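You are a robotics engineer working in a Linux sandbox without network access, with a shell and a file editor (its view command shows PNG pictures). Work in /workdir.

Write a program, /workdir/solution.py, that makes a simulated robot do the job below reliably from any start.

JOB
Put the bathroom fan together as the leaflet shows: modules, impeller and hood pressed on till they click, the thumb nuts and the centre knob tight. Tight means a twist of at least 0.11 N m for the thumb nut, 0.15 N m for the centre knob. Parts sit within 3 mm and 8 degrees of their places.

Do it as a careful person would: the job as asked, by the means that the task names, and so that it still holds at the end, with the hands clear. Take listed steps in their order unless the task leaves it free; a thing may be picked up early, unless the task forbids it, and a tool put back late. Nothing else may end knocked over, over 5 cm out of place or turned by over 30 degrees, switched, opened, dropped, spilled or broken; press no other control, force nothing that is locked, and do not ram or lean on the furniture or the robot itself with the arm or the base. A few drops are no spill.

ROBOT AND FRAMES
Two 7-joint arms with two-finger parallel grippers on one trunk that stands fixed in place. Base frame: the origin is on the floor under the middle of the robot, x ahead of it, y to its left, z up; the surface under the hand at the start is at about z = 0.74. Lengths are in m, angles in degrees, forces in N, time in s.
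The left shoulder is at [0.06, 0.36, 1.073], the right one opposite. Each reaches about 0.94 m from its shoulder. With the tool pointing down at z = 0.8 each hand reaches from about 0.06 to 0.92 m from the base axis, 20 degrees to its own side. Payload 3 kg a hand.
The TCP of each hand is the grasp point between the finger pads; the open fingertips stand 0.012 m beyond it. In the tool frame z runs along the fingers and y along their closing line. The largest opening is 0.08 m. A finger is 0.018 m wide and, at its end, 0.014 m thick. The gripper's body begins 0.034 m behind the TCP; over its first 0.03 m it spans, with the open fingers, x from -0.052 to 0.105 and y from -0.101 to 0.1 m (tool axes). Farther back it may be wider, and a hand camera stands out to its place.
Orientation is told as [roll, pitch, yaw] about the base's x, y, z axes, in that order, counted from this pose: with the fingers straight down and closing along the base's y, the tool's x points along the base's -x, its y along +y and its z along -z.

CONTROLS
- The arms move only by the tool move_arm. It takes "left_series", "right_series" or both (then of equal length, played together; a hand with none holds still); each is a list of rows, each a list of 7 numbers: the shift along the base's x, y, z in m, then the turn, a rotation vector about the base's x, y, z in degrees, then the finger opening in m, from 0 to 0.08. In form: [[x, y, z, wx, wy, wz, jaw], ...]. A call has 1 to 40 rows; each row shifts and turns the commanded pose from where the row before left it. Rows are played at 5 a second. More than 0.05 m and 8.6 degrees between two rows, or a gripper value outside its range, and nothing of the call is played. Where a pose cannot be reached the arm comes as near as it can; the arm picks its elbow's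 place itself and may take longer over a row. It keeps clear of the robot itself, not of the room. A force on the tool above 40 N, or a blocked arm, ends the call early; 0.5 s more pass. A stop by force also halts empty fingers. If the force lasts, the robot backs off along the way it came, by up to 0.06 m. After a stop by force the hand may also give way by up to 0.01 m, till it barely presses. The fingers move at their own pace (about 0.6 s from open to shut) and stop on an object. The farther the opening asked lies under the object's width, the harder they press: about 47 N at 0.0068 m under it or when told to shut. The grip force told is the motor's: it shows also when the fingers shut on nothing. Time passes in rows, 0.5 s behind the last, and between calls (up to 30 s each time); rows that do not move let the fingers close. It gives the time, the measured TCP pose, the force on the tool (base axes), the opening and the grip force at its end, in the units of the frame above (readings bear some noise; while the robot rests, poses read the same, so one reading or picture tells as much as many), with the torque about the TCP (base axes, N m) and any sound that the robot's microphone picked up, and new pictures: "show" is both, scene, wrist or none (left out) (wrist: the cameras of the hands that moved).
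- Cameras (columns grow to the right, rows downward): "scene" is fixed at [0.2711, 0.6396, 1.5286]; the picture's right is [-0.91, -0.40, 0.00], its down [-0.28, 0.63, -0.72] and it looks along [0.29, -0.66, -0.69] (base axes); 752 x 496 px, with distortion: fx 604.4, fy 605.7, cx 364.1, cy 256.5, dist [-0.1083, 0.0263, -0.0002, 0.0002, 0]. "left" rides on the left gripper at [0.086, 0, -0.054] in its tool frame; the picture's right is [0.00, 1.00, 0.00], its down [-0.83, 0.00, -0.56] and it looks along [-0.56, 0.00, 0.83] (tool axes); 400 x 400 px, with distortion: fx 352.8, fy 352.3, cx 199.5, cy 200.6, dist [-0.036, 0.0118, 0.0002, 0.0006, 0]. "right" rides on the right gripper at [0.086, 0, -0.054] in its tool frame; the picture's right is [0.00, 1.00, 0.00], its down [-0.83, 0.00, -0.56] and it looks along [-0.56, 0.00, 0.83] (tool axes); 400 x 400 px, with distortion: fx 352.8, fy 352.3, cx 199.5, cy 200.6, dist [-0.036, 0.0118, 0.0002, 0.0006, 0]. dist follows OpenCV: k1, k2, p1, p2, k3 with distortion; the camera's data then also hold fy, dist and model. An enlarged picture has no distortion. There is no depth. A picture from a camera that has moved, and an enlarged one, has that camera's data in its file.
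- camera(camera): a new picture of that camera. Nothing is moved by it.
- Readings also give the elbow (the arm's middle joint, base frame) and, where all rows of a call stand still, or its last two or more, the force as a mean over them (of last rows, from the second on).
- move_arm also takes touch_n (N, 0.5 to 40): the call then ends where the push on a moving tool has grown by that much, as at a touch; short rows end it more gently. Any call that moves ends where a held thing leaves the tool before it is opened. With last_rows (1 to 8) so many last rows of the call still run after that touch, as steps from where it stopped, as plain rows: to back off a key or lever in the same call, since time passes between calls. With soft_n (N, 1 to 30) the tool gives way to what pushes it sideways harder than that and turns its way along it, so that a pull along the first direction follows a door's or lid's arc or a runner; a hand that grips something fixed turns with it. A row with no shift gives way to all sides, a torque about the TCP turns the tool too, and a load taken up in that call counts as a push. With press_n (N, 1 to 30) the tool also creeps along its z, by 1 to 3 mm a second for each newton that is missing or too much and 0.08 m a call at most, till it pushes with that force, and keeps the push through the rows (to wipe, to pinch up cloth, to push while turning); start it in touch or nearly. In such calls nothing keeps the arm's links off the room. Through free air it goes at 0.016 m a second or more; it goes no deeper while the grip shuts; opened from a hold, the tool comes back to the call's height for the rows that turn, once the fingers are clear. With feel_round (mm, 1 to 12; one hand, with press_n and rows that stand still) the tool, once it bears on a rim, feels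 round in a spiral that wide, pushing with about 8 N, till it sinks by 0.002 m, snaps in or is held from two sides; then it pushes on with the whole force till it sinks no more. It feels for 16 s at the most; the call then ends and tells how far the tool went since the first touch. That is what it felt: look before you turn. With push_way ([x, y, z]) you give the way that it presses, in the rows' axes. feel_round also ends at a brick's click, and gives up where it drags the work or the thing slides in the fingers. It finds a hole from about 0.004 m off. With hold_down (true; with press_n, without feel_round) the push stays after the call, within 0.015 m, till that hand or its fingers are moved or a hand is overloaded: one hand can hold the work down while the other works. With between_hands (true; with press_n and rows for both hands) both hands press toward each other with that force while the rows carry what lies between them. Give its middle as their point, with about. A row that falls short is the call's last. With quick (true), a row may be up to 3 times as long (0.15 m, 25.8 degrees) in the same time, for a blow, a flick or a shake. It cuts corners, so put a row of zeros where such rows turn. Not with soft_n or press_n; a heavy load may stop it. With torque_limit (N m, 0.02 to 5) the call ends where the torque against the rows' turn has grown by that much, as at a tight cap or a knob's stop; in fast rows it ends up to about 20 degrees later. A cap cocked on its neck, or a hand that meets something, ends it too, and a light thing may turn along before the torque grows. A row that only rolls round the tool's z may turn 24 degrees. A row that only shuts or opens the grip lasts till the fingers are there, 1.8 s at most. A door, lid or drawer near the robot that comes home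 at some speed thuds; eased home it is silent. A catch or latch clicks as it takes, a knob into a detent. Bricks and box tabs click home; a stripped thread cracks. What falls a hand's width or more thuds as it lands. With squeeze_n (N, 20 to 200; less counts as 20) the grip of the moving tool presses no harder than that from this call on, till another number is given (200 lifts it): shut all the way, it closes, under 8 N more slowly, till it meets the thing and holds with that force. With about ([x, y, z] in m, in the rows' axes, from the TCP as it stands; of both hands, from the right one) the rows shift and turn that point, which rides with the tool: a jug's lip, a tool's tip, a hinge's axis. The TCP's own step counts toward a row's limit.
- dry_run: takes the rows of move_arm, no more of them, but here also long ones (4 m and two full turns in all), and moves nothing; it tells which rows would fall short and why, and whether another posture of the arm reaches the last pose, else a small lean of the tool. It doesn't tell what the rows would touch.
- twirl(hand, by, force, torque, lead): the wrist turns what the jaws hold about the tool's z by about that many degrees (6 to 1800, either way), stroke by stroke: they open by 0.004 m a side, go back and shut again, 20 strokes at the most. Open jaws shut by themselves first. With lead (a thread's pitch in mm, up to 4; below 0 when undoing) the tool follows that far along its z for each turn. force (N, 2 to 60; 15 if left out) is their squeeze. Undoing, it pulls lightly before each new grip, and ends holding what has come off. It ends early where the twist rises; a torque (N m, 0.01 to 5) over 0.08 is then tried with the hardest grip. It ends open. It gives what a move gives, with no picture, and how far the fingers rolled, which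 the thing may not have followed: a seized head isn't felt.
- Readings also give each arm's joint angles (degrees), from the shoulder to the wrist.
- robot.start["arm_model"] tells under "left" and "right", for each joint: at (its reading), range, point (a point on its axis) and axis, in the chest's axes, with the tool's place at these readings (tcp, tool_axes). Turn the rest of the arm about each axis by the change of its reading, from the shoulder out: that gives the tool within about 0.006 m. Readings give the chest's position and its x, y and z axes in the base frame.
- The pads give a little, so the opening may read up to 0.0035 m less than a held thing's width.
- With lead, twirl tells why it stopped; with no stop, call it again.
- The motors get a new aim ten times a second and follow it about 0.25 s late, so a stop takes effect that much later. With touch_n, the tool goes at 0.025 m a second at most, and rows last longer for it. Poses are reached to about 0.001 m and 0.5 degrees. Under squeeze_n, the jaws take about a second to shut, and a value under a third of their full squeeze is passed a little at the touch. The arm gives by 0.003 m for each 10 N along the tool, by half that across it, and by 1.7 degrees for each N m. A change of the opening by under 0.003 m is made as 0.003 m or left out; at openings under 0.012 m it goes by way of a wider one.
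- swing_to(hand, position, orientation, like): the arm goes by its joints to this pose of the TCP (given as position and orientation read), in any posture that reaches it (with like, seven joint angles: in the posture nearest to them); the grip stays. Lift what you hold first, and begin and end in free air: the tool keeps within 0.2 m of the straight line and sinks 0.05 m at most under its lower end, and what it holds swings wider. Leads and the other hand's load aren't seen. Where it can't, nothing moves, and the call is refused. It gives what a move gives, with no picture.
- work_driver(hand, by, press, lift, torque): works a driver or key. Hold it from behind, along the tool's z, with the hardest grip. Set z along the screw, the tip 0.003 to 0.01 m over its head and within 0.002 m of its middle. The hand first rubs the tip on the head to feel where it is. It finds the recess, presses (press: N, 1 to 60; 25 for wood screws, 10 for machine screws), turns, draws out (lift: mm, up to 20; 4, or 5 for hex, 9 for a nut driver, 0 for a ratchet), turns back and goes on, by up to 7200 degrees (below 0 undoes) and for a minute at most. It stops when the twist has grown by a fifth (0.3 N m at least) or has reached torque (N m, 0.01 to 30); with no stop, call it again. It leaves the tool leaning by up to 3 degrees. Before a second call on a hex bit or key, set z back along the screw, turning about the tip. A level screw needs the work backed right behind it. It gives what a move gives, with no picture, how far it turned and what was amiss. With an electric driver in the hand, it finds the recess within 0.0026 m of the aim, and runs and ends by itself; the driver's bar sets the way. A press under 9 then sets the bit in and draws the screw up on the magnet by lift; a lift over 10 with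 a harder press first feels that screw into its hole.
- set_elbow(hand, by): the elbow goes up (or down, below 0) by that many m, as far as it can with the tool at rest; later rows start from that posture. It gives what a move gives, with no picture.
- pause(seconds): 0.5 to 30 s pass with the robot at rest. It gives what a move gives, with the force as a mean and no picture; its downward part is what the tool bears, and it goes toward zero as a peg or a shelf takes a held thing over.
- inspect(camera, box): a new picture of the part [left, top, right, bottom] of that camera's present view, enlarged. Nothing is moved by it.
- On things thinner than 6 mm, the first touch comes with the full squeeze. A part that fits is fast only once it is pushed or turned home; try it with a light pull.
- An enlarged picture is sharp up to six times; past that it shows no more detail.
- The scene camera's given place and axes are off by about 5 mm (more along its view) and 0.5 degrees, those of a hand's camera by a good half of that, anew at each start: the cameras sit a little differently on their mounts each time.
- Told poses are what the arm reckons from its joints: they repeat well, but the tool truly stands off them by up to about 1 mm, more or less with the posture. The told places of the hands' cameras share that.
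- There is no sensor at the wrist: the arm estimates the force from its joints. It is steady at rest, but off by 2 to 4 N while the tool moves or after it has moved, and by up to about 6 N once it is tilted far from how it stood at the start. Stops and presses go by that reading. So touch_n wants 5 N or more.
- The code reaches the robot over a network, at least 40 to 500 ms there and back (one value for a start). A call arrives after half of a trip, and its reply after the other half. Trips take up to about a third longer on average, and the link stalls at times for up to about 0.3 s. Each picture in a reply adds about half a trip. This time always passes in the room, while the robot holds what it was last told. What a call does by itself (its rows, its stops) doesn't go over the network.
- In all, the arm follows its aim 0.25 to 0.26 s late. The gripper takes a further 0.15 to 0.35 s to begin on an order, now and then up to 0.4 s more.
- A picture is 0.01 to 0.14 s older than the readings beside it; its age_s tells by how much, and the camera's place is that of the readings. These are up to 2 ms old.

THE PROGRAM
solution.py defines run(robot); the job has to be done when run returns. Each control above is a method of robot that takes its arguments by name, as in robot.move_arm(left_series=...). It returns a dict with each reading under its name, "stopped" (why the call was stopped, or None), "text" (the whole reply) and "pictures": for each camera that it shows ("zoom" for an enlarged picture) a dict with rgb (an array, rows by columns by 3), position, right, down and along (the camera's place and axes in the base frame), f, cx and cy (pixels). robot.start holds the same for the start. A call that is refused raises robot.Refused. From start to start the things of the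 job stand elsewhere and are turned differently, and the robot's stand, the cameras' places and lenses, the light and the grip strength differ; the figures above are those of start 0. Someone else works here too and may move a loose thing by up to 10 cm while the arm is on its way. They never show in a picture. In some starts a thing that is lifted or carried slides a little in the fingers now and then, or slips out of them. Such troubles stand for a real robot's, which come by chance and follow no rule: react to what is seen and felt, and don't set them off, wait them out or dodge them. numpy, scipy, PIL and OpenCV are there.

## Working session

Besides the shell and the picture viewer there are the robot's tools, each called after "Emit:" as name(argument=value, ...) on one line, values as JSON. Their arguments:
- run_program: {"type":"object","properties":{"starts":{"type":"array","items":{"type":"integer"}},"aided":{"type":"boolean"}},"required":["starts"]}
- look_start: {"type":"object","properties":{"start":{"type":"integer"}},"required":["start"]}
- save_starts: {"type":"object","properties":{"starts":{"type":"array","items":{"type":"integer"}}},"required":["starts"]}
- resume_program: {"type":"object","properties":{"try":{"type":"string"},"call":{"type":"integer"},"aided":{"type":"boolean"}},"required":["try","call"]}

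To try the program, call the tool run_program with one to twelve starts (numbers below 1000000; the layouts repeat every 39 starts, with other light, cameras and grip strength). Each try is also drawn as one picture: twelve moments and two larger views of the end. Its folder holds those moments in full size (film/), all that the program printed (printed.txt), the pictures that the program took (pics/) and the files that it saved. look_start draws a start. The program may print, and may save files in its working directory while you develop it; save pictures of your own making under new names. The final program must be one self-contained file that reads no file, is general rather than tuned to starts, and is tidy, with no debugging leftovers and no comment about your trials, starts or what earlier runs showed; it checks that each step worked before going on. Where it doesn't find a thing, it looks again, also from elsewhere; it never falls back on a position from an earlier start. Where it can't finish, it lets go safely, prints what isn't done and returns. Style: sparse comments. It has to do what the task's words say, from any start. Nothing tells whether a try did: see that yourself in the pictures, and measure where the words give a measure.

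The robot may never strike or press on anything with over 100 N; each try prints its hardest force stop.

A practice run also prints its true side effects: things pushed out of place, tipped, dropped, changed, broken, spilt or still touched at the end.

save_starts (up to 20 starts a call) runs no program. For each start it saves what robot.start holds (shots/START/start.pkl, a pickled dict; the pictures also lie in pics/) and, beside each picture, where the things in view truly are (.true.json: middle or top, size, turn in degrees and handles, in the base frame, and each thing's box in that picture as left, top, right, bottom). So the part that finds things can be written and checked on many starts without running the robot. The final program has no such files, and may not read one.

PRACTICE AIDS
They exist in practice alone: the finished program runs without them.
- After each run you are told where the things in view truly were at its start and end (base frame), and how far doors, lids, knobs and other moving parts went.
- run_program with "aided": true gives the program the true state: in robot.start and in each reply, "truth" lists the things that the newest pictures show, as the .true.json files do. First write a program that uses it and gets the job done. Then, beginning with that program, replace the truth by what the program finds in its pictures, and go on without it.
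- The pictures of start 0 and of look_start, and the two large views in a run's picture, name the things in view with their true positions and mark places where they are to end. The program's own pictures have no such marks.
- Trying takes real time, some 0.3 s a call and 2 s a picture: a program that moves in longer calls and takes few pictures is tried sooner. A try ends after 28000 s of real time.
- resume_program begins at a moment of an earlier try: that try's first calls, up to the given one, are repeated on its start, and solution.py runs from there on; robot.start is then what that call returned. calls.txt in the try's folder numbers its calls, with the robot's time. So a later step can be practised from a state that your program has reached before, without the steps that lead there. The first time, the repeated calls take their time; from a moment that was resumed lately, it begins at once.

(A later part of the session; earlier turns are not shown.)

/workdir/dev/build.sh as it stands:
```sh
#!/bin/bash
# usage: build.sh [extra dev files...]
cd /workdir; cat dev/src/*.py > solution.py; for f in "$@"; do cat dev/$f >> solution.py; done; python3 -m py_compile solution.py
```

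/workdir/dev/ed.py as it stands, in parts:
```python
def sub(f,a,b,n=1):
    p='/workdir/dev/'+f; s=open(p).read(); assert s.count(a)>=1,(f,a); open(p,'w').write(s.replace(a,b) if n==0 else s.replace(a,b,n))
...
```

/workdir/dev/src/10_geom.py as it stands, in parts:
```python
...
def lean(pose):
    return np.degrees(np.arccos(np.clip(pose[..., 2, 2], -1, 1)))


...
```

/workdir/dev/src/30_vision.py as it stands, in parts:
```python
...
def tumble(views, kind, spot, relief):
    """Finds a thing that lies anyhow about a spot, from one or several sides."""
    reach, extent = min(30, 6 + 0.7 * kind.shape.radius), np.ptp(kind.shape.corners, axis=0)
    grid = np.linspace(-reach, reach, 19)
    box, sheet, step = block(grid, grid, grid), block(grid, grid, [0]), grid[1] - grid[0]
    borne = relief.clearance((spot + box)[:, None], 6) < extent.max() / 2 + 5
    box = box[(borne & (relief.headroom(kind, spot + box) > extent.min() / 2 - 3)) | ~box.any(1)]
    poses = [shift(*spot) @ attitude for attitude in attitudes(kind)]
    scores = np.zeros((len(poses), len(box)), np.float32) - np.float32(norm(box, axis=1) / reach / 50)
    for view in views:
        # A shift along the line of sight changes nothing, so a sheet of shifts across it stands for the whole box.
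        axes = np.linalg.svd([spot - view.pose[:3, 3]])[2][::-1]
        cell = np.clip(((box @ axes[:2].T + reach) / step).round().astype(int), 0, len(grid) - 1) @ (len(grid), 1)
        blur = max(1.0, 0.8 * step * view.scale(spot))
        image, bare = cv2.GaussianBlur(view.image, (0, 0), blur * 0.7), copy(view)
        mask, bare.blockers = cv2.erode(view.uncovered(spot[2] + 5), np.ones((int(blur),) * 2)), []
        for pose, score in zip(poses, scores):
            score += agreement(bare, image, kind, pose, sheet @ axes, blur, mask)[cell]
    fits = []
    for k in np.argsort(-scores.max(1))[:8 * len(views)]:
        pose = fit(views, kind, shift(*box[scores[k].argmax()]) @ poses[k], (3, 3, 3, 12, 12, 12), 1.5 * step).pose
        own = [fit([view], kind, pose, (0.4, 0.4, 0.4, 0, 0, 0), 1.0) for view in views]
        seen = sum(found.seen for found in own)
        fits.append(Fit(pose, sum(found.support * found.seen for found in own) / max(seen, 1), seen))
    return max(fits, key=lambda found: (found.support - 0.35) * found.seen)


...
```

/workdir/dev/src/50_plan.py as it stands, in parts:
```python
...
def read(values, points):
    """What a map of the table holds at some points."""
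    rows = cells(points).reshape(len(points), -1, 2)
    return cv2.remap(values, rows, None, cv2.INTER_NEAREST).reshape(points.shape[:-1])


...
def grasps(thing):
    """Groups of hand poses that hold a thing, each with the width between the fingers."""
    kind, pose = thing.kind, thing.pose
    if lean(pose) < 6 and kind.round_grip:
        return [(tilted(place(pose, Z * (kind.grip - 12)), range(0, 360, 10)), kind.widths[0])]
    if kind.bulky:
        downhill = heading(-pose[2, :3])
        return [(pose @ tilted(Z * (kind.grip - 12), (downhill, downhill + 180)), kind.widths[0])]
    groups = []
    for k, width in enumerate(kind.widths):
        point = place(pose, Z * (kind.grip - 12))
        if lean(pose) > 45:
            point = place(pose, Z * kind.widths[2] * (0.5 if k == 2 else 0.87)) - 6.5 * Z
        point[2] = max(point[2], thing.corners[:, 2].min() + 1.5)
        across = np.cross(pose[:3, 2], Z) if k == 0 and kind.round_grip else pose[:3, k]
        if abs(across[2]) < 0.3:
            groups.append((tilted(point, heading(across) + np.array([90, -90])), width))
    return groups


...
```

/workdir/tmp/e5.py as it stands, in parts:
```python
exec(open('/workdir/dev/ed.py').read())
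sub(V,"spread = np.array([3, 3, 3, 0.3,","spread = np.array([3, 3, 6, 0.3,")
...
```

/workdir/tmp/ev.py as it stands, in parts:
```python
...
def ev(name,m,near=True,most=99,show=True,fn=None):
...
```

```bash
cd /workdir/dev; cat src/70_job.py; cat ../tmp/ev.py; cat ed.py
```

```text
# ---------------------------------------------------------------- the job

@dataclass(eq=False)
class Seat:
    """Where a part goes on the back plate. The heights are those of its underside."""
    kind: Kind
    at: tuple
    entry: float            # where it may first touch
    home: float
    play: float = 3.0       # how far above home it rests once it has gone in
    clicks: bool = False
    twist: float = 0.0      # N m that it has to bear once it is tight
    base: Kind = PLATE      # what it is lined up with
    part: Thing = None
    done: bool = False


SEARCH = np.vstack([0 * X, 0 * X, 1.3 * spoke([0, 180, 60, 240, 120, 300]), 2.3 * spoke([30, 210, 150, 330])])


def leaflet_order():
    middle = (0, 0)
    return [*(Seat(BUSH, stud[:2], 37, 10) for stud in STUDS),
            Seat(MOTOR, middle, 27, 9),
            *(Seat(NUT, stud[:2], 37, 23, 7.5, twist=0.11) for stud in STUDS),
            Seat(HUMIDITY, SOCKETS[HUMIDITY.name], 14, 5, 7.5, True),
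            Seat(TIMER, SOCKETS[TIMER.name], 14, 5, 7.5, True),
            Seat(CAPACITOR, SOCKETS[CAPACITOR.name], 16, 4),
            Seat(IMPELLER, middle, 67, 48, 6, True, base=MOTOR),
            Seat(HOOD, middle, 20, 4, 6, True),
            Seat(MAT, middle, 126, 82, base=HOOD),
            Seat(DISC, middle, 126, 100, 6, base=HOOD),
            Seat(KNOB, middle, 126, 116.5, 7.5, twist=0.15, base=HOOD)]


class Job(Bench):
    def __init__(self, robot):
        super().__init__(robot)
        self.seats = leaflet_order()

    @property
    def plate(self):
        return self.all_of(PLATE)[0]

    def goal(self, seat):
        base = self.all_of(seat.base)[0].pose
        return flat(*base[:2, 3], 0, heading(base[:3, 0])) @ shift(*seat.at, seat.home)

    # -------- the back plate

    @property
    def fan(self):
        return [thing for thing in self.things if thing.mounted or thing.kind is PLATE]

    def move_fan(self, change):
        for thing in self.fan:
            thing.pose = change @ thing.pose

    def locate(self, least=0.75):
        """Measures where the fan stands, by its hood once that is on. Tells whether the hand could stay for it."""
        outside = next((hood for hood in self.all_of(HOOD) if hood.mounted), self.plate)
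        before = outside.pose
        stayed = self.see(outside, 6, least)
        if not stayed:
            self.overlook(outside.middle, 370)
        if not stayed and not self.see(outside, 12, 0.7):
            whole = replace(outside.kind, shape=Shape(*(place(inv(before), solid) for solid in solids(self.fan))))
            poses = [spun(before, a, outside.middle) for a in range(-42, 43, 3)]
            found = settle(self.look(outside.middle, 240, *self.fan), whole, poses, 115, 36)
            if found.support < 0.5:
                raise Lost("cannot find the fan")
            outside.pose = found.pose
        change, outside.pose = level(outside.pose, before[2, 3]) @ inv(before), before
        self.move_fan(change)
        return stayed

    def approach(self, pose):
        """Goes to pose(), which depends on where the fan stands, and measures the fan from there if it can."""
        for least in (0.75, 0.45):
            self.travel(pose())
            if self.locate(least):
                return
        self.travel(pose())

    def work_spot(self):
        """The best shift of the plate for reaching it and turning the nuts, and what lies in its way."""
        pose, steps = self.plate.pose, block(range(-300, 301, 10), range(-250, 251, 10), [0])
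        loose = self.others(*self.fan)
        studs, middles = place(pose, STUDS) + steps[:, None], pose[:3, 3] + steps
        sockets = place(pose, [(*at, 0) for at in SOCKETS.values()]) + steps[:, None]
        left, right = (arm.shoulder for arm in self.arms)
        lack = np.max([np.minimum(apart(studs, left), apart(studs, right)).max(1) - 770,
                       apart(sockets, left).max(1) - 810, apart(middles, right) - 780,
                       114 - read(distances(chart(solids(loose)) > 65), studs).min(1)], 0)
        if lack[len(steps) // 2] <= 0:
            return 0 * X, []
        cost = norm(steps, axis=1) / 10 + 2 * excess(lack, -15) + 100 * excess(lack, -4)
        cost += 2 * excess(62, read(self.inland, middles))
        track, crossed = steps[:, None, None] * np.linspace(0, 1, 12)[:, None, None] @ pose[:3, :3], []
        for thing in loose:
            x, y = ((thing.outline - pose[:2, 3]) @ pose[:2, :2]).T
            gaps = np.maximum(np.abs(x - track[..., 0]), np.abs(y - track[..., 1])).min(-1) - 91
            crossed.append(gaps.min(1) < np.minimum(10, gaps[:, 0] - 1))
            cost += crossed[-1] * (1e6 if thing.kind in LANDMARKS else 35)
        best = cost.argmin()
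        return steps[best], [thing for thing, hit in zip(loose, crossed) if hit[best]]

    def plan_slide(self, step):
        """The handiest pinch on the plate's rim for sliding it."""
        pose, fan = self.plate.pose, Relief(self.things)
        rest = Relief(self.others(*self.fan))
        sides = [pose @ turn(z=a) for a in range(0, 360, 90)]
        poses = np.vstack([tilted(place(side, (83.2, along, 8)), heading(side[:3, 0]) + np.array([90, -90]), (-20, 0, 20))
                           for side in sides for along in range(-60, 61, 15)])
        plans = []
        for arm in self.arms:
            cost = fan.costs(arm, poses, 16)
            cost += np.max([rest.costs(arm, shift(*step * part) @ poses, 3) for part in np.linspace(0, 1, 8)], 0)
            plans.append(Plan(cost.min(), self.plate, arm, poses[cost.argmin()], 8, 16, shift(*step)))
        return min(plans, key=lambda plan: plan.cost)

    def slide(self, step):
        plan, planned = self.plan_slide(step), self.plate.pose
        if np.isinf(plan.cost):
            raise Trouble("the back plate cannot be slid")
        self.use(plan.arm)
        arm = self.arm
        arm.jaw, arm.width = plan.opening, plan.width
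        self.travel(shift(z=70) @ plan.grasp)
        if self.locate():
            grasp = self.plate.pose @ inv(planned) @ plan.grasp
            arm.go(shift(z=70) @ grasp, grasp, touch_n=12)
            arm.grip(0, squeeze_n=200)
            start = arm.pose
            arm.play(arm.between(arm.aim, plan.goal @ arm.aim, 12))
            self.move_fan(shift(*(arm.at - start[:3, 3])[:2]))
            self.let_go()
            self.locate()

    def make_room(self):
        for _ in range(12):
            step, in_the_way = self.work_spot()
            if in_the_way:
                corners = self.plate.corners
                self.ferry(in_the_way[0], self.plate.middle + step, [np.vstack([corners, corners + step])])
            elif step.any():
                self.slide(step)
            else:
                return

    # -------- putting parts on

    def press(self, force, rest):
        """Pushes down in steps, giving way sideways, till it pushes with a force or something clicks."""
        arm = self.arm
        for _ in range(10):
            push = arm.force - rest
            if push[2] > force - 2 or arm.clicked:
                return
            down = 0.3 * min(10, force - push[2])
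            step = push * (0.12, 0.12, 0) - down * (Z + 0.25 * spoke(heading(arm.at - arm.shoulder)))
            if not arm.play([shift(*step) @ arm.aim]):
                return

    def fetch(self, seat):
        """Picks up a part for a seat. Gives the turn in which it is to go on."""
        for _ in range(8):
            self.gather([seat.kind], True)
            goal, loose = self.goal(seat), [thing for thing in self.all_of(seat.kind) if not thing.mounted]
            loose.sort(key=lambda thing: (thing.stands, apart(thing.middle, goal[:3, 3])))
            plans = [self.plan(thing, turns(goal, seat.kind), most_tilt=26) for thing in loose if loose[0].stands]
            if not any(plans):
                self.ferry(loose[0], goal[:3, 3])
                continue
            plan = min(filter(None, plans), key=lambda plan: plan.cost)
            if seat.kind.bulky:
                self.use(plan.arm)
                self.overlook(goal[:3, 3], 260)
                if not self.locate():
                    continue
            if self.take_hold(plan):
                return inv(goal) @ plan.goal
        raise Trouble(f"cannot get hold of the {seat.kind.name}")

    def insert(self, seat, spin):
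        arm, thing, gripped = self.arm, self.arm.load, self.arm.hold

        def hand(z):
            return shift(z=z - seat.home) @ self.goal(seat) @ spin @ inv(arm.hold) @ shift(*offset)

        for misses, offset in enumerate(SEARCH):
            if seat.kind.bulky:
                self.travel(hand(seat.entry + 20))
            else:
                self.approach(lambda: hand(seat.entry + 20))
            if not self.see_load() and misses:
                raise Trouble(f"the {thing.kind.name} has slipped")
            arm.go(hand(seat.entry + 18))
            rest, arm.clicked = arm.force, False
            arm.feel(hand(seat.home - 4))
            if arm.clicked or thing.pose[2, 3] < seat.home + seat.play:
                break
        else:
            raise Trouble(f"the {thing.kind.name} does not go on")
        if not seat.clicks and (arm.pose @ gripped)[2, 3] > seat.entry - 1.5:
            raise Trouble(f"the {thing.kind.name} has slid too far in the fingers")
        self.press(46 if seat.clicks else 10, rest)
        if seat.clicks and not arm.clicked:
            raise Trouble(f"the {thing.kind.name} has not clicked")
        if not seat.clicks and (not arm.holding or thing.pose[2, 3] < seat.home - 7):
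            raise Trouble(f"the {thing.kind.name} has missed its seat")
        arm.load, seat.part, thing.mounted = None, thing, True
        thing.pose = level(self.goal(seat) @ spin, max(thing.pose[2, 3], seat.home))
        self.let_go()

    def sits(self, seat, above):
        """Measures a part on its seat. Tells whether it is there, and no more than so far above home."""
        self.locate()
        thing = seat.part
        found = fit([self.look_at(thing, 6)], thing.kind, thing.pose, (0.7, 0.7, 2, 0.3, 0.3, 1), 3.0)
        error = found.pose[:3, 3] - self.goal(seat)[:3, 3]
        if found.support < 0.3 or norm(error[:2]) > 3 or error[2] > above:
            return False
        thing.pose = found.pose
        return True

    def start_over(self, seat):
        thing, seat.part = seat.part, None
        thing.mounted = False
        self.seek(thing)
        raise Trouble(f"the {thing.kind.name} did not sit as it should")

    def install(self, seat):
        if not all(other.done for other in self.seats if other.kind is NUT):
            self.make_room()
        if not seat.part:
            self.insert(seat, self.fetch(seat))
        # A part that has clicked or is on its thread is never pulled off again.
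        if not self.sits(seat, seat.play) and not (seat.clicks or seat.twist):
            self.start_over(seat)
        if seat.twist:
            self.screw(seat)
        seat.done = True

    # -------- screwing

    def straddle(self, seat):
        """Brings the open fingers round a nut or knob on its thread."""
        arm, thing = self.arm, seat.part
        arm.width = thing.kind.widths[0]
        arm.jaw = arm.width + 9

        def hand(above):
            at = (*self.goal(seat)[:2, 3], thing.pose[2, 3] + thing.kind.grip + above)
            return tool(*at, arm.middle_yaw(shift(*at)))

        self.approach(lambda: hand(40))
        arm.go(hand(30), hand(1.5), touch_n=12)

    def tighten(self, seat):
        """Turns on while pressing down, which keeps the fan from turning along. Gives the twist borne."""
        arm, idle, twists = self.arm, [], []
        for _ in range(3):
            arm.roll(-4, 4)
            idle.append(arm.twist)
        rest, arm.clicked = arm.force, False
        arm.grip(0, squeeze_n=200)
        if not arm.holding:
            raise Trouble(f"the fingers did not close on the {seat.kind.name}")
        self.press(16, rest)
        # The pads may slide over the ribs for some 20 degrees before they bite.
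        while len(twists) < 8 and sum(twists[-2:]) / 2 < seat.twist + 0.17:
            arm.roll(-5, 5)
            twists.append(arm.twist - np.mean(idle))
        arm.play([arm.pose])
        self.let_go()
        return np.convolve(twists, (0.5, 0.5)).max()

    def screw(self, seat):
        thing, tight = seat.part, 0
        self.use(self.arm_for(thing.middle))
        for _ in range(10):
            self.straddle(seat)
            rolled, seated = self.arm.twirl(800, 0.06)
            if self.arm.gap < self.arm.width - 2:
                self.start_over(seat)
            thing.pose = level(thing.pose, max(seat.home, thing.pose[2, 3] - PITCH * rolled / 360))
            if seated:
                self.straddle(seat)
                if self.tighten(seat) > seat.twist + 0.04:
                    tight += 1
                    if self.sits(seat, 2.5) or tight == 3:
                        return
        raise Trouble(f"the {thing.kind.name} does not get tight")

    # -------- when something has gone wrong

    def leads(self, kind, relief):
        """A part may also have fallen onto its own seat."""
        seat = next(seat for seat in self.seats if not seat.done)
        own = [place(self.goal(seat), (kind.shape.middle + 8) * Z)] if seat.kind is kind else []
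        return own + super().leads(kind, relief)

    def release(self):
        """Frees the hand. What it holds is put on the table."""
        arm, thing = self.arm, self.arm.load
        if thing and arm.holding:
            self.rise(40)
            goals, costs = self.open_places(thing, np.eye(4), self.plate.middle)
            costs += Relief(self.others(thing)).costs(arm, goals @ inv(arm.hold), arm.width + 8)
            self.put_down(goals[costs.argmin()])
            return
        arm.load = None
        arm.grip(min(80, max(arm.jaw, arm.gap + 8)))
        with suppress(Trouble):
            self.rise()

    def recover(self):
        thing = self.arm.load
        self.release()
        if self.arm.wound_up:
            self.park()
        if thing:
            self.seek(thing)

    def persist(self, step):
        """Tries a step till it works, with the hand freed in between."""
        patience = 8
        while True:
            if patience % 4 == 0:
                for arm in self.arms:
                    arm.shunned.clear()
            try:
                if patience < 8:
                    self.recover()
                return step()
            except (Trouble, self.arm.robot.Refused) as trouble:
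                print(trouble)
                patience -= 4 if isinstance(trouble, Lost) else 1
                if patience <= 0:
                    raise Trouble("giving up") from trouble

    def assemble(self):
        self.persist(self.survey)
        for seat in self.seats:
            self.persist(lambda: self.install(seat))

    def withdraw(self):
        """Lets go safely, whatever the state, and takes the hand away."""
        with suppress(Trouble):
            if not self.seats[-1].done:
                self.release()
        with suppress(Trouble):
            if self.arm.load:
                self.arm.feel(level(self.arm.aim, 12))
                self.let_go()
            self.park()


def run(robot):
    job = Job(robot)
    try:
        job.assemble()
    except Trouble as trouble:
        print(trouble)
    finally:
        job.withdraw()
    left = [seat.kind.name for seat in job.seats if not seat.done]
    print("not done: " + ", ".join(left) if left else "the fan is together")
__name__='x'; exec(open('/workdir/tmp/cases.py').read())
CASES=pickle.load(open('/workdir/tmp/cases.pkl','rb'))
def cases(name,m,near,most=99):
    k=BYNAME[name]; c=[x for x in CASES if x[1]==name and x[2]==m and (x[3]<min(30,6+.7*k.shape.radius))==near]
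    seen={}; out=[]
    for x in c:
        key=(x[0].split('/')[3],tuple((x[4]/6).round()),x[5]); seen[key]=seen.get(key,0)+1
        if seen[key]<=(3 if near else 9): out.append(x)
    return out[::max(1,len(out)//most)]
_R={}
def prep(f):
    if f not in _R:
        vs,k,s,_=load(f); T=known(vs[0])
        for v in vs[1:]: known(v)
        _R[f]=vs,s,Relief(T)
    return _R[f]
def ev(name,m,near=True,most=99,show=True,fn=None):
    k=BYNAME[name]; ok=0; L=[]; t0=time.time(); C=cases(name,m,near,most)
    for f,_,_,off,q,tilt in C:
        vs,s,rel=prep(f); r=(fn or tumble)(vs,k,s,rel); mid=place(r.pose,k.shape.middle*Z); e=mid-q
        if m==1: a=(q-vs[0].pose[:3,3]); e=np.cross(a/norm(a),e)
        dl=abs(lean(r.pose)-tilt); dl=min(dl,abs(180-lean(r.pose)-tilt)) if k.tumbles==90 else dl
        good=norm(e)<(4 if m==3 else 8) and (m==1 or dl<15)
        acc=merit(r)>(0.24 if m==3 else 0); ok+=(good and acc) if near else (acc and not good)
        L.append(f"{f.split('start')[1].replace('/tumble_','#')[:-4]}{'+' if good else '-'}{r.support:.2f}"+(f":{r.seen}" if m==3 else "")+(f"(l{lean(r.pose):.0f}/{tilt})" if m==3 and not good else ''))
        if not near: _R.pop(f)
    print(name,m,'near ok' if near else 'false',ok,'/',len(C),f"{(time.time()-t0)/max(1,len(C)):.1f}s",' '.join(L) if show else '')
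def sub(f,a,b,n=1):
    p='/workdir/dev/'+f; s=open(p).read(); assert s.count(a)>=1,(f,a); open(p,'w').write(s.replace(a,b) if n==0 else s.replace(a,b,n))
def between(f,a,b,new):
    p='/workdir/dev/'+f; s=open(p).read(); i=s.index(a); j=s.index(b,i+1) if b else len(s); open(p,'w').write(s[:i]+new+s[j:])
G,M,V,A,PL,B,J=['src/'+n+'.py' for n in '10_geom 20_models 30_vision 40_arm 50_plan 60_bench 70_job'.split()]; D='dbg.py'
```

```bash
cd /workdir; cp -r dev/src dev/old/src_052; cat tmp/cases.py; cat dev/off.py; cat dev/dbg.py; nproc
```

```text
exec(open('/workdir/tmp/tum.py').read())
import sys,time
def truth_of(d,k):
    known=[place(p,np.vstack(s)).mean(0) for s,p in d['views'][0]['blockers'] if np.vstack(s).shape==k.shape.corners.shape and np.allclose(np.vstack(s),k.shape.corners)]
    for t in d['truth']:
        q=np.array(t['centre'])*1000-TABLE
        if k is MOTOR: q=q-14*spoke(t['yaw']+90)
        if tname(t)==k.name and all(norm(q-o)>8 for o in known): return q,t['tilt']
    return None,None
if __name__=='__main__' and len(sys.argv)==1:
    out=[]
    for f in sorted(glob.glob('/workdir/runs/0[45]*/tumble_*.pkl')):
        d=pickle.load(open(f,'rb')); k=BYNAME[d['kind']]; q,tilt=truth_of(d,k)
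        if q is None: continue
        v=d['views'][0]; a=d['spot']-v['pose'][:3,3]; a/=norm(a)
        off=norm(np.cross(a,q-d['spot'])) if len(d['views'])==1 else norm(q-d['spot'])
        out.append((f,k.name,len(d['views']),off,q,tilt))
    pickle.dump(out,open('/workdir/tmp/cases.pkl','wb'))
    import collections
    c=collections.Counter((n,m,o<min(30,6+.7*BYNAME[n].shape.radius)) for f,n,m,o,q,t in out)
    for k in sorted(c): print(k,c[k])
import sys,glob,json,pickle,os,time
import numpy as np, cv2
np.set_printoptions(suppress=True,precision=2,linewidth=200)
for f in sorted(glob.glob('/workdir/dev/src/*.py')): exec(compile(open(f).read(),f,'exec'))
BYNAME={k.name:k for k in KINDS}
def loadpic(png):
    p=json.load(open(png[:-4]+'.json')); p['rgb']=cv2.imread(png)[...,::-1].copy(); return p
def fmt(p): return f"{np.round(p[:3,3],2)} yaw {heading(p[:3,0]):.2f} lean {lean(p):.2f}"
def overlay(view,kind=None,pose=None,k=1):
    im=cv2.resize(view.image.clip(0,255).astype(np.uint8),None,fx=k,fy=k,interpolation=cv2.INTER_CUBIC)
    if kind is not None:
        for u in visible(view,kind,pose)[1]: cv2.circle(im,tuple(((u+.5)*k*16-8).astype(int)),14,(255,0,0),-1,cv2.LINE_AA,4)
    return im[...,::-1]
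def sheet(ims,cols,name='/workdir/tmp/m.png'):
    ims=list(ims); ims+=[ims[0]*0]*(-len(ims)%cols); cv2.imwrite(name,np.vstack([np.hstack(ims[i:i+cols]) for i in range(0,len(ims),cols)]))
def fingers0(gap): return Shape(*[(c+Y*gap/2)*(1,s,1) for s in(1,-1) for c in (block((-11,11),(-1.5,16.5),(-7,14)),block((-12.5,12.5),(5,28),(-35,-5)))])
def mkview(d,pose=None,gap=80):
    v=View.__new__(View); v.__dict__.update(d); v.rgb=cv2.imdecode(d['rgb'],1); v.image=cv2.GaussianBlur(v.rgb.astype(np.float32),(0,0),0.8); v.blockers=[(fingers0(gap),pose)] if pose is not None else []; return v
def survey(s):
    out=pickle.load(open(glob.glob(f'/workdir/runs/*_start{s}/survey.pkl')[-1],'rb'))
    for r in out: r['wide']=mkview(r['wide'],r['pose']); r['zooms']=[(t,mkview(z,r['pose'])) for t,z in r['zooms']]
    return out
TRUTH=pickle.load(open('/workdir/truth.pkl','rb'))
def tname(t): return t['name'].replace('fan ','')
def tpose(t):
    c=np.array(t['centre'])*1000; P=flat(c[0],c[1],0,t['yaw'])
    if 'motor' in t['name']: P=P@shift(y=-14)
    if 'module' in t['name']: P=P@shift(z=11)@turn(x=90)@shift(z=-18)
    return P


# ======================================== DEV ONLY
import functools, traceback, pickle, time
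np.set_printoptions(suppress=True,precision=1,linewidth=200)
_LOG=open('log.txt','w'); _ST=dict(t=0,truth=[],n=0,depth=0,pic=0,full=None)
def _log(*a): print(f"{_ST['t']:6.1f} #{_ST['n']}",' '*_ST['depth'],*a,file=_LOG,flush=True)
def _fmt(p): return f"{np.round(p[:3,3],1)} y{heading(p[:3,0]):.0f} l{lean(p):.0f}"
def _hand(a,p): return f"{a.side[0]}{np.round(p[:3,3],1)} y{a.yaw(p):.0f} t{lean(p@DOWN):.0f}"
def _true(kind,pose):
    c=[t for t in _ST['truth'] if t['name'].replace('fan ','')==kind.name]
    if not c or kind is LEAFLET: return ''
    m=place(pose,kind.shape.middle*Z); t=min(c,key=lambda t:norm(np.array(t['centre'])*1000-TABLE-m)); q=np.array(t['centre'])*1000-TABLE
    if kind is MOTOR: q=q-14*spoke(t['yaw']+90)
    if 'module' in kind.name: m=place(pose,(0,0,18))
    return f"err{np.round(m-q,1)} tilt{t['tilt']}"
class _Robot:
    def __init__(s,r): s.r=r; s.start=r.start; s.Refused=r.Refused
    def __getattr__(s,n):
        def f(**k):
            r=getattr(s.r,n)(**k); _ST['n']+=1; _ST['t']=r.get('clock',_ST['t'])
            if r.get('pictures'): _ST['pic']+=1
            _ST['r']=r
            if r.get('truth'): _ST['truth']=r['truth']
            x=[l[:130] for l in r['text'].split('\n') if n=='move_arm' and not l.startswith(('left_','right_','chest','clock','stops so far')) and 'allow a turn' not in l and 'as much as was asked' not in l]
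            if x: _log('  >',x)
            return r
        return f
_fit=fit
def fit(views,kind,pose,*a,**k):
    f=_fit(views,kind,pose,*a,**k); _ST['last']=(views,kind,f); _ST.setdefault('fits',[]).append((views,kind,f)); return f
_tumble=tumble
def tumble(views,kind,spot,relief):
    t0=time.process_time(); f=_tumble(views,kind,spot,relief); _ST['fits']=[]
    _log('tumble',len(views),kind.name,spot,f"{f.support:.2f}/{f.seen}",_fmt(f.pose),_true(kind,f.pose),f"{time.process_time()-t0:.0f}s"); _draw('tumble%d'%len(views),views,kind,f)
    pickle.dump(dict(kind=kind.name,spot=spot,truth=_ST['truth'],views=[{**v.__dict__,'image':v.image.round().astype(np.uint8),'blockers':[(s.solids,p) for s,p in v.blockers]} for v in views]),open(f"tumble_{_ST['n']}.pkl",'wb'))
    return f
def _draw(tag,views,kind,f):
    ims=[]
    for view in views:
        im=view.image.clip(0,255).astype(np.uint8); ims.append(im)
        for u in visible(view,kind,f.pose)[1]: cv2.circle(im,tuple((u*16).astype(int)),12,(255,0,0),-1,cv2.LINE_AA,4)
        cv2.putText(im,f"{_ST['n']} {tag} {f.support:.2f}/{f.seen}",(3,14),0,.5,(255,255,0),1)
    cv2.imwrite(f"x_{_ST['n']:04d}_{tag}_{kind.name.split()[-1]}.jpg",np.hstack(ims)[...,::-1])
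def _wrap(cls,name,pre=None,post=None,fits=False):
    g=getattr(cls,name)
    def f(s,*a,**k):
        if pre and (m:=str(pre(s,*a,**k))): _log(name,m)
        _ST['depth']+=1
        if fits: _ST['fits']=[]
        try: r=g(s,*a,**k)
        except Trouble as e: _log('!!',name,e); raise
        finally:
            _ST['depth']-=1
            if fits and _ST['fits']:
                v,kd,ft=max(_ST['fits'],key=lambda q:q[2].support) if name in('identify','see_load') else _ST['fits'][-1]
                _log(name,kd.name,f"{ft.support:.2f}/{ft.seen}",_fmt(ft.pose),_true(kd,ft.pose)); _draw(name,v,kd,ft); _ST['fits']=[]
        if post: _log(name,post(s,r,*a,**k))
        return r
    setattr(cls,name,f)
_wrap(Bench,'see',fits=True); _wrap(Bench,'identify',fits=True); _wrap(Bench,'find_leaflet',fits=True)
def _tf(a,kind,pose):
    c=[t for t in _ST['truth'] if t['name'].replace('fan ','')==kind.name]
    if not c: return ''
    m=place(pose,kind.shape.middle*Z); t=min(c,key=lambda t:norm(np.array(t['centre'])*1000-TABLE-m)); q=np.array(t['centre'])*1000-TABLE
    if kind is MOTOR: q=q-14*spoke(t['yaw']+90)
    return np.round((m-q-_ST.get('perr',0)*np.array([1,1,0]))@a.level_frame[:3,:3],1)
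def _pre_load(s,*a): _ST['prior']=s.arm.load.pose; return ''
_wrap(Bench,'see_load',_pre_load,fits=True,post=lambda s,r,*a:f"{r} ERR {s.arm.load.kind.name.split()[-1]} prior{_tf(s.arm,s.arm.load.kind,_ST['prior'])} raw{_tf(s.arm,s.arm.load.kind,_ST['last'][2].pose)} used{_tf(s.arm,s.arm.load.kind,s.arm.load.pose)} hold {s.arm.hold[:3,3]} gap {s.arm.gap:.1f}")
_wrap(Bench,'take_hold',lambda s,p:f"{p.thing.kind.name} {_hand(p.arm,p.grasp)} cost {p.cost:.0f}",lambda s,r,p:f"{r} hold {s.arm.hold[:3,3]} gap {s.arm.gap:.1f} J{s.arm.joints.round().astype(int)}" if r else r,True)
def _perr(s,r,*a):
    o=next((h for h in s.all_of(HOOD) if h.mounted),s.plate); c=[t for t in _ST['truth'] if o.kind.name in t['name']]
    if c: _ST['perr']=o.pose[:3,3]-(np.array(c[0]['centre'])*1000-TABLE)
    return f"{r} J{s.arm.joints.round().astype(int)}"
_wrap(Job,'locate',post=_perr)
_wrap(Bench,'calibrate',post=lambda s,r,p:f"{s.arm.side} {s.arm.mount[:3,3]} {rotvec(s.arm.mount).round(2).tolist()} {_fmt(p.pose)} {_true(PLATE,p.pose)}")
_wrap(Bench,'examine',post=lambda s,r,*a:r and _fmt(r.pose)); _wrap(Bench,'put_down',lambda s,g:_hand(s.arm,g@inv(s.arm.hold))); _wrap(Bench,'seek',lambda s,t:t.kind.name); _wrap(Bench,'ferry',lambda s,t,*a:t.kind.name+' '+_fmt(t.pose)); _wrap(Bench,'rummage',lambda s,k:k.name); _wrap(Bench,'scan',lambda s,k:_hand(s.arm,s.arm.pose))
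_wrap(Job,'install',lambda s,t:_save(s,t)); _wrap(Job,'slide',lambda s,t:t); _wrap(Job,'recover',lambda s:'RECOVER'); _wrap(Job,'sits',fits=True,post=lambda s,r,*a:r); _wrap(Job,'start_over',lambda s,t:'OVER')
_wrap(Job,'insert',lambda s,t,sp:_hand(s.arm,s.goal(t)@sp@inv(s.arm.hold)))
_wrap(Arm,'feel',post=lambda s,r,*a:f"{r} off{(s.pose-a[0])[:2,3]} z {s.at[2]:.1f} part {s.load.pose[2,3] if s.load else 0:.1f} F{s.force} gap {s.gap:.1f}")
_wrap(Job,'press',post=lambda s,r,f,rest:f"z {s.arm.at[2]:.1f} part {s.arm.load.pose[2,3] if s.arm.load else 0:.1f} F{s.arm.force-rest} gap {s.arm.gap:.1f} {s.arm.clicked}")
_wrap(Arm,'twirl',post=lambda s,r,*a:f"{a} {r} {s.at} y{s.yaw(s.pose):.0f} {s.stop if not r[1] else ''} gap {s.gap:.1f}")
def _rel(job,seat):
    a=job.arm; a.picture(a.at,30)
    P=[t for t in _ST['truth'] if 'plate' in t['name'] or ('hood' in t['name'] and seat.kind is KNOB)]; N=[t for t in _ST['truth'] if t['name']==seat.kind.name]
    if not P or not N: return ''
    N=min(N,key=lambda t:norm(np.array(t['centre'])*1000-TABLE-a.at)); return f"fan {P[0]['yaw']} rel {wrap(N['yaw']-P[0]['yaw']):.0f} z {N['centre'][2]}"
_wrap(Job,'tighten',_rel,lambda s,r,t:_rel(s,t)+f" twist {r:.2f} {s.arm.clicked}")
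_wrap(Arm,'unwind',lambda s:f"J{s.joints}",lambda s,r:f"J{s.joints} {s.stop}")
def _save(job,seat):
    st=dict(things=[(t.kind.name,t.pose,t.mounted) for t in job.things],arms=[(a.mount,a.aim,a.jaw) for a in job.arms],arm=job.arms.index(job.arm),
      seats=[(t.done,job.things.index(t.part) if t.part in job.things else None) for t in job.seats],inland=cv2.resize(job.inland,None,fx=.2,fy=.2).astype(np.uint8))
    pickle.dump(st,open(f"state_{_ST['n']}.pkl",'wb')); return '======== '+seat.kind.name
def _load(job,st):
    K={k.name:k for k in KINDS}; job.things=[Thing(K[n],p,m) for n,p,m in st['things']]; job.arm=job.arms[st['arm']]
    for a,(m,aim,jaw) in zip(job.arms,st['arms']): a.mount,a.aim,a.jaw=m,aim,jaw
    for t,(d,p) in zip(job.seats,st['seats']): t.done,t.part=d,(None if p is None else job.things[p])
    job.inland=cv2.resize(st['inland'],None,fx=5,fy=5).astype(np.float32)
_run=run
def run(robot):
    try: _run(_Robot(robot))
    except Exception as e: _log(traceback.format_exc()); print('CRASH',repr(e))
    finally: _log('pictures',_ST['pic'],'cpu',time.process_time())
2
```

```bash
cd /workdir/dev; python3 - <<'E'
exec(open('/workdir/dev/ed.py').read())
sub(V,"""    fits = []
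    for k in np.argsort(-scores.max(1))""","""    if kind.bulky:
        scores -= lean(np.array(poses))[:, None] / 400 * len(views)
    fits = []
    for k in np.argsort(-scores.max(1))""")
E
cd /workdir; time python3 tmp/cases.py
cat > tmp/e1.py <<'E'
exec(open('/workdir/tmp/ev.py').read())
import sys
for n in sys.argv[1:]:
    for m in (1,3):
        ev(n,m,True,20)
E
(timeout 560 python3 tmp/e1.py "rubber bush" "thumb nut" > tmp/e1a.txt 2>&1 &  timeout 560 python3 tmp/e1.py "timer module" "impeller" > tmp/e1b.txt 2>&1; wait); cat tmp/e1a.txt tmp/e1b.txt
```

```text
('centre knob', 1, np.False_) 701
('centre knob', 1, np.True_) 106
('centre knob', 3, np.False_) 26
('centre knob', 3, np.True_) 75
('filter mat', 1, np.False_) 72
('filter mat', 1, np.True_) 20
('filter mat', 3, np.True_) 10
('front disc', 1, np.False_) 88
('front disc', 1, np.True_) 13
('front disc', 3, np.False_) 1
('front disc', 3, np.True_) 11
('hood', 1, np.False_) 268
('hood', 1, np.True_) 57
('hood', 3, np.True_) 27
('humidity module', 1, np.False_) 7
('humidity module', 1, np.True_) 2
('humidity module', 3, np.True_) 1
('impeller', 1, np.False_) 147
('impeller', 1, np.True_) 41
('impeller', 3, np.False_) 19
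('impeller', 3, np.True_) 19
('motor', 1, np.False_) 331
('motor', 1, np.True_) 49
('motor', 3, np.False_) 1
('motor', 3, np.True_) 22
('rubber bush', 1, np.False_) 1758
('rubber bush', 1, np.True_) 48
('rubber bush', 3, np.False_) 142
('rubber bush', 3, np.True_) 15
('thumb nut', 1, np.False_) 115
('thumb nut', 1, np.True_) 13
('thumb nut', 3, np.False_) 2
('thumb nut', 3, np.True_) 8
('timer module', 1, np.False_) 16
('timer module', 1, np.True_) 4
('timer module', 3, np.True_) 2
rubber bush 1 near ok 21 / 26 0.5s 101#127+0.41 101#167+0.89 101#219+1.00 101#304+1.00 101#314+0.94 101#361+1.00 102#107+1.00 102#110+0.98 102#119+0.39 102#1193+0.62 102#1197+0.29 102#1486+0.50 102#177+0.89 102#232+0.95 102#261+1.00 103#114+0.95 103#116+0.93 103#125+0.58 103#193+0.98 103#208+0.45 127#122+1.00 149#147+1.00 129#237+1.00 129#240+1.00 171#109+0.93 177#94+1.00
rubber bush 3 near ok 15 / 15 2.4s 101#249+0.84:172 101#344+0.96:135 101#391+0.96:135 101#444+0.97:176 102#134+0.98:172 102#215+0.89:169 102#247+0.99:172 102#275+1.00:180 103#144+0.96:172 103#219+0.95:176 127#142+1.00:176 149#167+1.00:176 129#255+1.00:180 171#132+1.00:172 177#106+1.00:172
thumb nut 1 near ok 11 / 12 0.6s 101#562+0.84 101#603+0.91 101#612+0.49 101#707+0.78 101#744+0.90 101#844+0.68 101#845+0.65 101#849+0.80 130#173+0.87 130#360+0.88 172#277+0.95 178#413+0.87
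thumb nut 3 near ok 8 / 8 2.6s 101#586+0.91:251 101#627+0.88:237 101#731+0.77:227 101#763+0.90:252 130#186+0.90:252 130#373+0.91:257 172#290+0.91:253 178#426+0.92:252
timer module 1 near ok 4 / 4 3.2s 127#461+0.78 127#462+0.95 127#464+0.91 127#490+0.95
timer module 3 near ok 1 / 2 10.0s 127#477-0.88:356(l180/180) 127#504+0.94:280
impeller 1 near ok 26 / 37 0.6s 117#407-0.49 120#350+0.99 120#351+0.55 120#352+0.97 120#389+0.64 120#390+0.49 120#391+0.74 120#428+0.95 120#455+0.50 120#456-0.33 120#483-0.36 123#400+0.57 123#401-0.84 126#368+0.70 126#369+0.89 129#489+0.91 129#491+0.88 129#528+0.93 171#450+0.86 171#451+0.62 171#452+0.92 171#490+0.82 171#491+0.84 172#452-0.48 172#480-0.42 172#484+0.53 174#377+0.93 174#378-0.97 174#379+0.90 175#443+0.79 175#444+0.81 175#482+0.92 178#558+0.89 178#559+0.70 178#560+0.89 178#599-0.41 178#628-0.45
impeller 3 near ok 13 / 19 2.8s 117#420+0.83:219 120#365+0.98:222 120#414+0.79:223 120#441+0.93:222 120#497+0.76:170 123#414+0.65:226 126#394+0.78:223 129#503+0.79:222 129#542-0.72:222(l33/146) 171#465+0.86:221 171#504+0.93:222 172#512-0.34:171(l53/75) 172#520-0.32:223(l16/75) 174#392-0.90:221(l9/170) 175#457+0.97:224 175#494+0.80:223 178#573+0.88:222 178#658-0.40:102(l69/99) 178#666-0.44:223(l26/99)
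real	0m5.783s
user	0m2.403s
sys	0m1.605s
```

```bash
cd /workdir; cat > tmp/e2.py <<'E'
exec(open('/workdir/tmp/ev.py').read())
import sys
n=sys.argv[1]; near=sys.argv[2]=='1'
ev(n,3,near,30)
E
(timeout 560 python3 tmp/e2.py "centre knob" 1 > tmp/e1a.txt 2>&1 &  timeout 560 python3 tmp/e2.py "centre knob" 0 > tmp/e1b.txt 2>&1; wait); cat tmp/e1a.txt tmp/e1b.txt
```

```text
centre knob 3 near ok 13 / 20 4.5s 130#673+0.84:330 123#1015+0.72:480 123#1045+0.71:468 123#1075+0.75:474 123#1105+0.72:468 123#1477+0.71:468 123#1535+0.71:468 123#866+0.69:454 126#816+0.66:330 126#858+0.61:330 126#864+0.62:330 171#725+0.67:330 171#786+0.52:426 171#792+0.54:420 171#800+0.53:427 175#675+0.69:324 175#709+0.80:330 175#740+0.72:474 175#815+0.35:420 175#823-0.38:228(l69/90)
centre knob 3 false 0 / 26 4.4s 130#667-0.20:248(l68/0) 120#855-0.29:202(l76/90) 120#878-0.18:274(l59/90) 120#884-0.25:276(l55/90) 120#890-0.24:282(l59/90) 123#1143-0.41:82(l109/180) 123#1149-0.33:326(l64/180) 123#1176-0.00:228(l60/180) 123#1570-0.45:304(l72/180) 123#1576-0.32:279(l70/180) 123#1599-0.00:228(l60/180) 123#1605-0.00:228(l60/180) 126#810-0.44:95(l72/0) 126#822-0.56:186(l78/0) 126#846-0.33:228(l77/0) 126#852+0.61:324 171#690-0.21:279(l90/38) 171#696-0.13:228(l68/38) 171#702-0.22:274(l85/38) 171#752-0.23:275(l57/90) 171#774-0.40:188(l116/90) 171#780-0.36:181(l112/90) 175#772-0.36:280(l141/90) 175#778-0.00:180(l105/90) 175#784-0.30:196(l107/90) 175#808-0.00:260(l60/90)
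```

```bash
cd /workdir; dev/build.sh; awk 'length>120{print FILENAME": "FNR": "length}' dev/src/*.py; python3 -m pyflakes solution.py 2>&1 | head; python3 - <<'E'
import ast,re
s=open('/workdir/solution.py').read(); t=ast.parse(s)
names=set()
for n in ast.walk(t):
    if isinstance(n,(ast.FunctionDef,ast.ClassDef)): names.add(n.name)
for n in t.body:
    if isinstance(n,ast.Assign):
        for x in n.targets:
            for y in ast.walk(x):
                if isinstance(y,ast.Name): names.add(y.id)
    if isinstance(n,(ast.Import,ast.ImportFrom)):
        for a in n.names: names.add(a.asname or a.name)
for n in sorted(names):
    if len(re.findall(r'\b'+n+r'\b',s))<2: print('unused',n)
E
grep -n '#' solution.py | grep -v '^\S*# ---'; cat tmp/plan.py | head -50
```

```text
dev/src/30_vision.py: 90: 122
dev/src/50_plan.py: 56: 121
dev/src/60_bench.py: 161: 121
dev/src/70_job.py: 114: 122
python3.13: No module named pyflakes
unused SLOTTED
144:# An edge model has one row per sample: point, tangent, outward direction, the normals of the two
145:# faces that meet there (equal for a marking), and the colour by which inside exceeds outside.
297:# Tones are logarithms of brightness, red over blue and green over both, relative to the table,
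298:# followed by how much each may vary.
311:    patches: tuple           # the height at which they are seen, then rings: inner and outer radius, tone
312:    period: int = 0          # the turn after which it is the same again; 0 if round
314:    grip: float = 0.0        # height of the TCP on it
315:    widths: tuple = ()       # where it is held, along its x, y and z
317:    soft: bool = False       # goes oval in the grip
319:    tumbles: int = 20        # how far a fall may tip it; 90 if it is the same either way up
624:        # A shift along the line of sight changes nothing, so a sheet of shifts across it stands for the whole box.
662:STRETCH = 712.0     # the farthest that the wrist gets from the shoulder
663:SWING = 150.0       # how far the hand turns either way from the middle of its range
781:        # The readings scatter about the commanded pose, so half the difference is taken for drift.
1005:# How much wider than a thing the fingers open, and how far aside of and above their best place they may hold it.
1054:    # -------- looking
1098:        # Landmarks are sought before the calibration, when they may seem to stand higher or lower than they do.
1206:        # Before the calibration, one ring of the hood's grille may have been taken for another.
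1212:    # -------- planning
1257:    # -------- handling
1311:            # The picture shows well only what lies across the line of sight. What slides, slides down.
1347:            # A squat part falls flat by itself from over half way.
1353:        # It is moved as it lies, to where it can be taken better.
1380:    entry: float            # where it may first touch
1382:    play: float = 3.0       # how far above home it rests once it has gone in
1384:    twist: float = 0.0      # N m that it has to bear once it is tight
1385:    base: Kind = PLATE      # what it is lined up with
1421:    # -------- the back plate
1523:    # -------- putting parts on
1610:        # A part that has clicked or is on its thread is never pulled off again.
1617:    # -------- screwing
1643:        # The pads may slide over the ribs for some 20 degrees before they bite.
1668:    # -------- when something has gone wrong
exec(open('/workdir/dev/off.py').read())
from multiprocessing import Pool
V=len(sys.argv)>1
class R:
    start=pickle.load(open('/workdir/shots/0/start.pkl','rb'))
def one(s):
    log=[]; t0=time.time()
    class J(Job):
        def travel(self,g): pass
        def overlook(self,*a): pass
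        def locate(self): return True
        def gather(self,k,f=0): pass
        def see(self,*a): return True
        def take_hold(self,p):
            self.use(p.arm); self.arm.load=p.thing; self.arm.hold=inv(p.grasp)@p.thing.pose; self.last=p; return True
        def d(self,p): return f"{p.thing.kind.name.split()[-1][:3] if 'mod' not in p.thing.kind.name else p.thing.kind.name[:3]}{p.arm.side[0].upper()}{lean(p.grasp@DOWN):.0f}/{p.cost:.0f}"
        def put_down(self,g): V and print(fmt(self.arm.load.pose),"->",fmt(g)); self.arm.load.pose=g; self.arm.load=None; log.append('['+self.d(self.last)+']')
        def slide(self,st):
            p=self.plan_slide(st); log.append(f'SLIDE{st[:2].astype(int)}{p.cost:.0f}'); self.move_fan(shift(*st))
        def insert(self,seat,spin):
            self.arm.load.pose=self.goal(seat)@spin; self.arm.load.mounted=True; seat.part=self.arm.load; self.arm.load=None
            if self.last.cost>25: log.append(self.d(self.last))
        def sits(self,*a): return True
        def screw(self,s): pass
    j=J(R); j.arm=j.arms[0]
    j.things=[Thing(BYNAME[tname(t)],tpose(t)) for t in TRUTH[s] if 'leaf' not in t['name']]
    if s==13: j.things.append(Thing(MOTOR,flat(600,400)))
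    P=j.plate.pose
    j.things.append(Thing(LEAFLET,flat(P[0,3]+300,P[1,3])))
    if any((read(Relief([j.things[-1]]).wide[6],t.outline)>0).any() for t in j.things[:-1]): j.things[-1].pose=shift(60)@j.things[-1].pose
    j.inland=distances(chart([np.vstack([t.corners for t in j.things])])==0)
    for seat in j.seats:
        try: j.install(seat)
        except Exception as e: log.append('FAIL '+seat.kind.name+' '+repr(e)); seat.done=True
    return f"{s} {time.time()-t0:.0f}s "+' '.join(log)
for l in Pool(os.cpu_count()).map(one,[int(a) for a in sys.argv[1:]] or range(39)): print(l)
```

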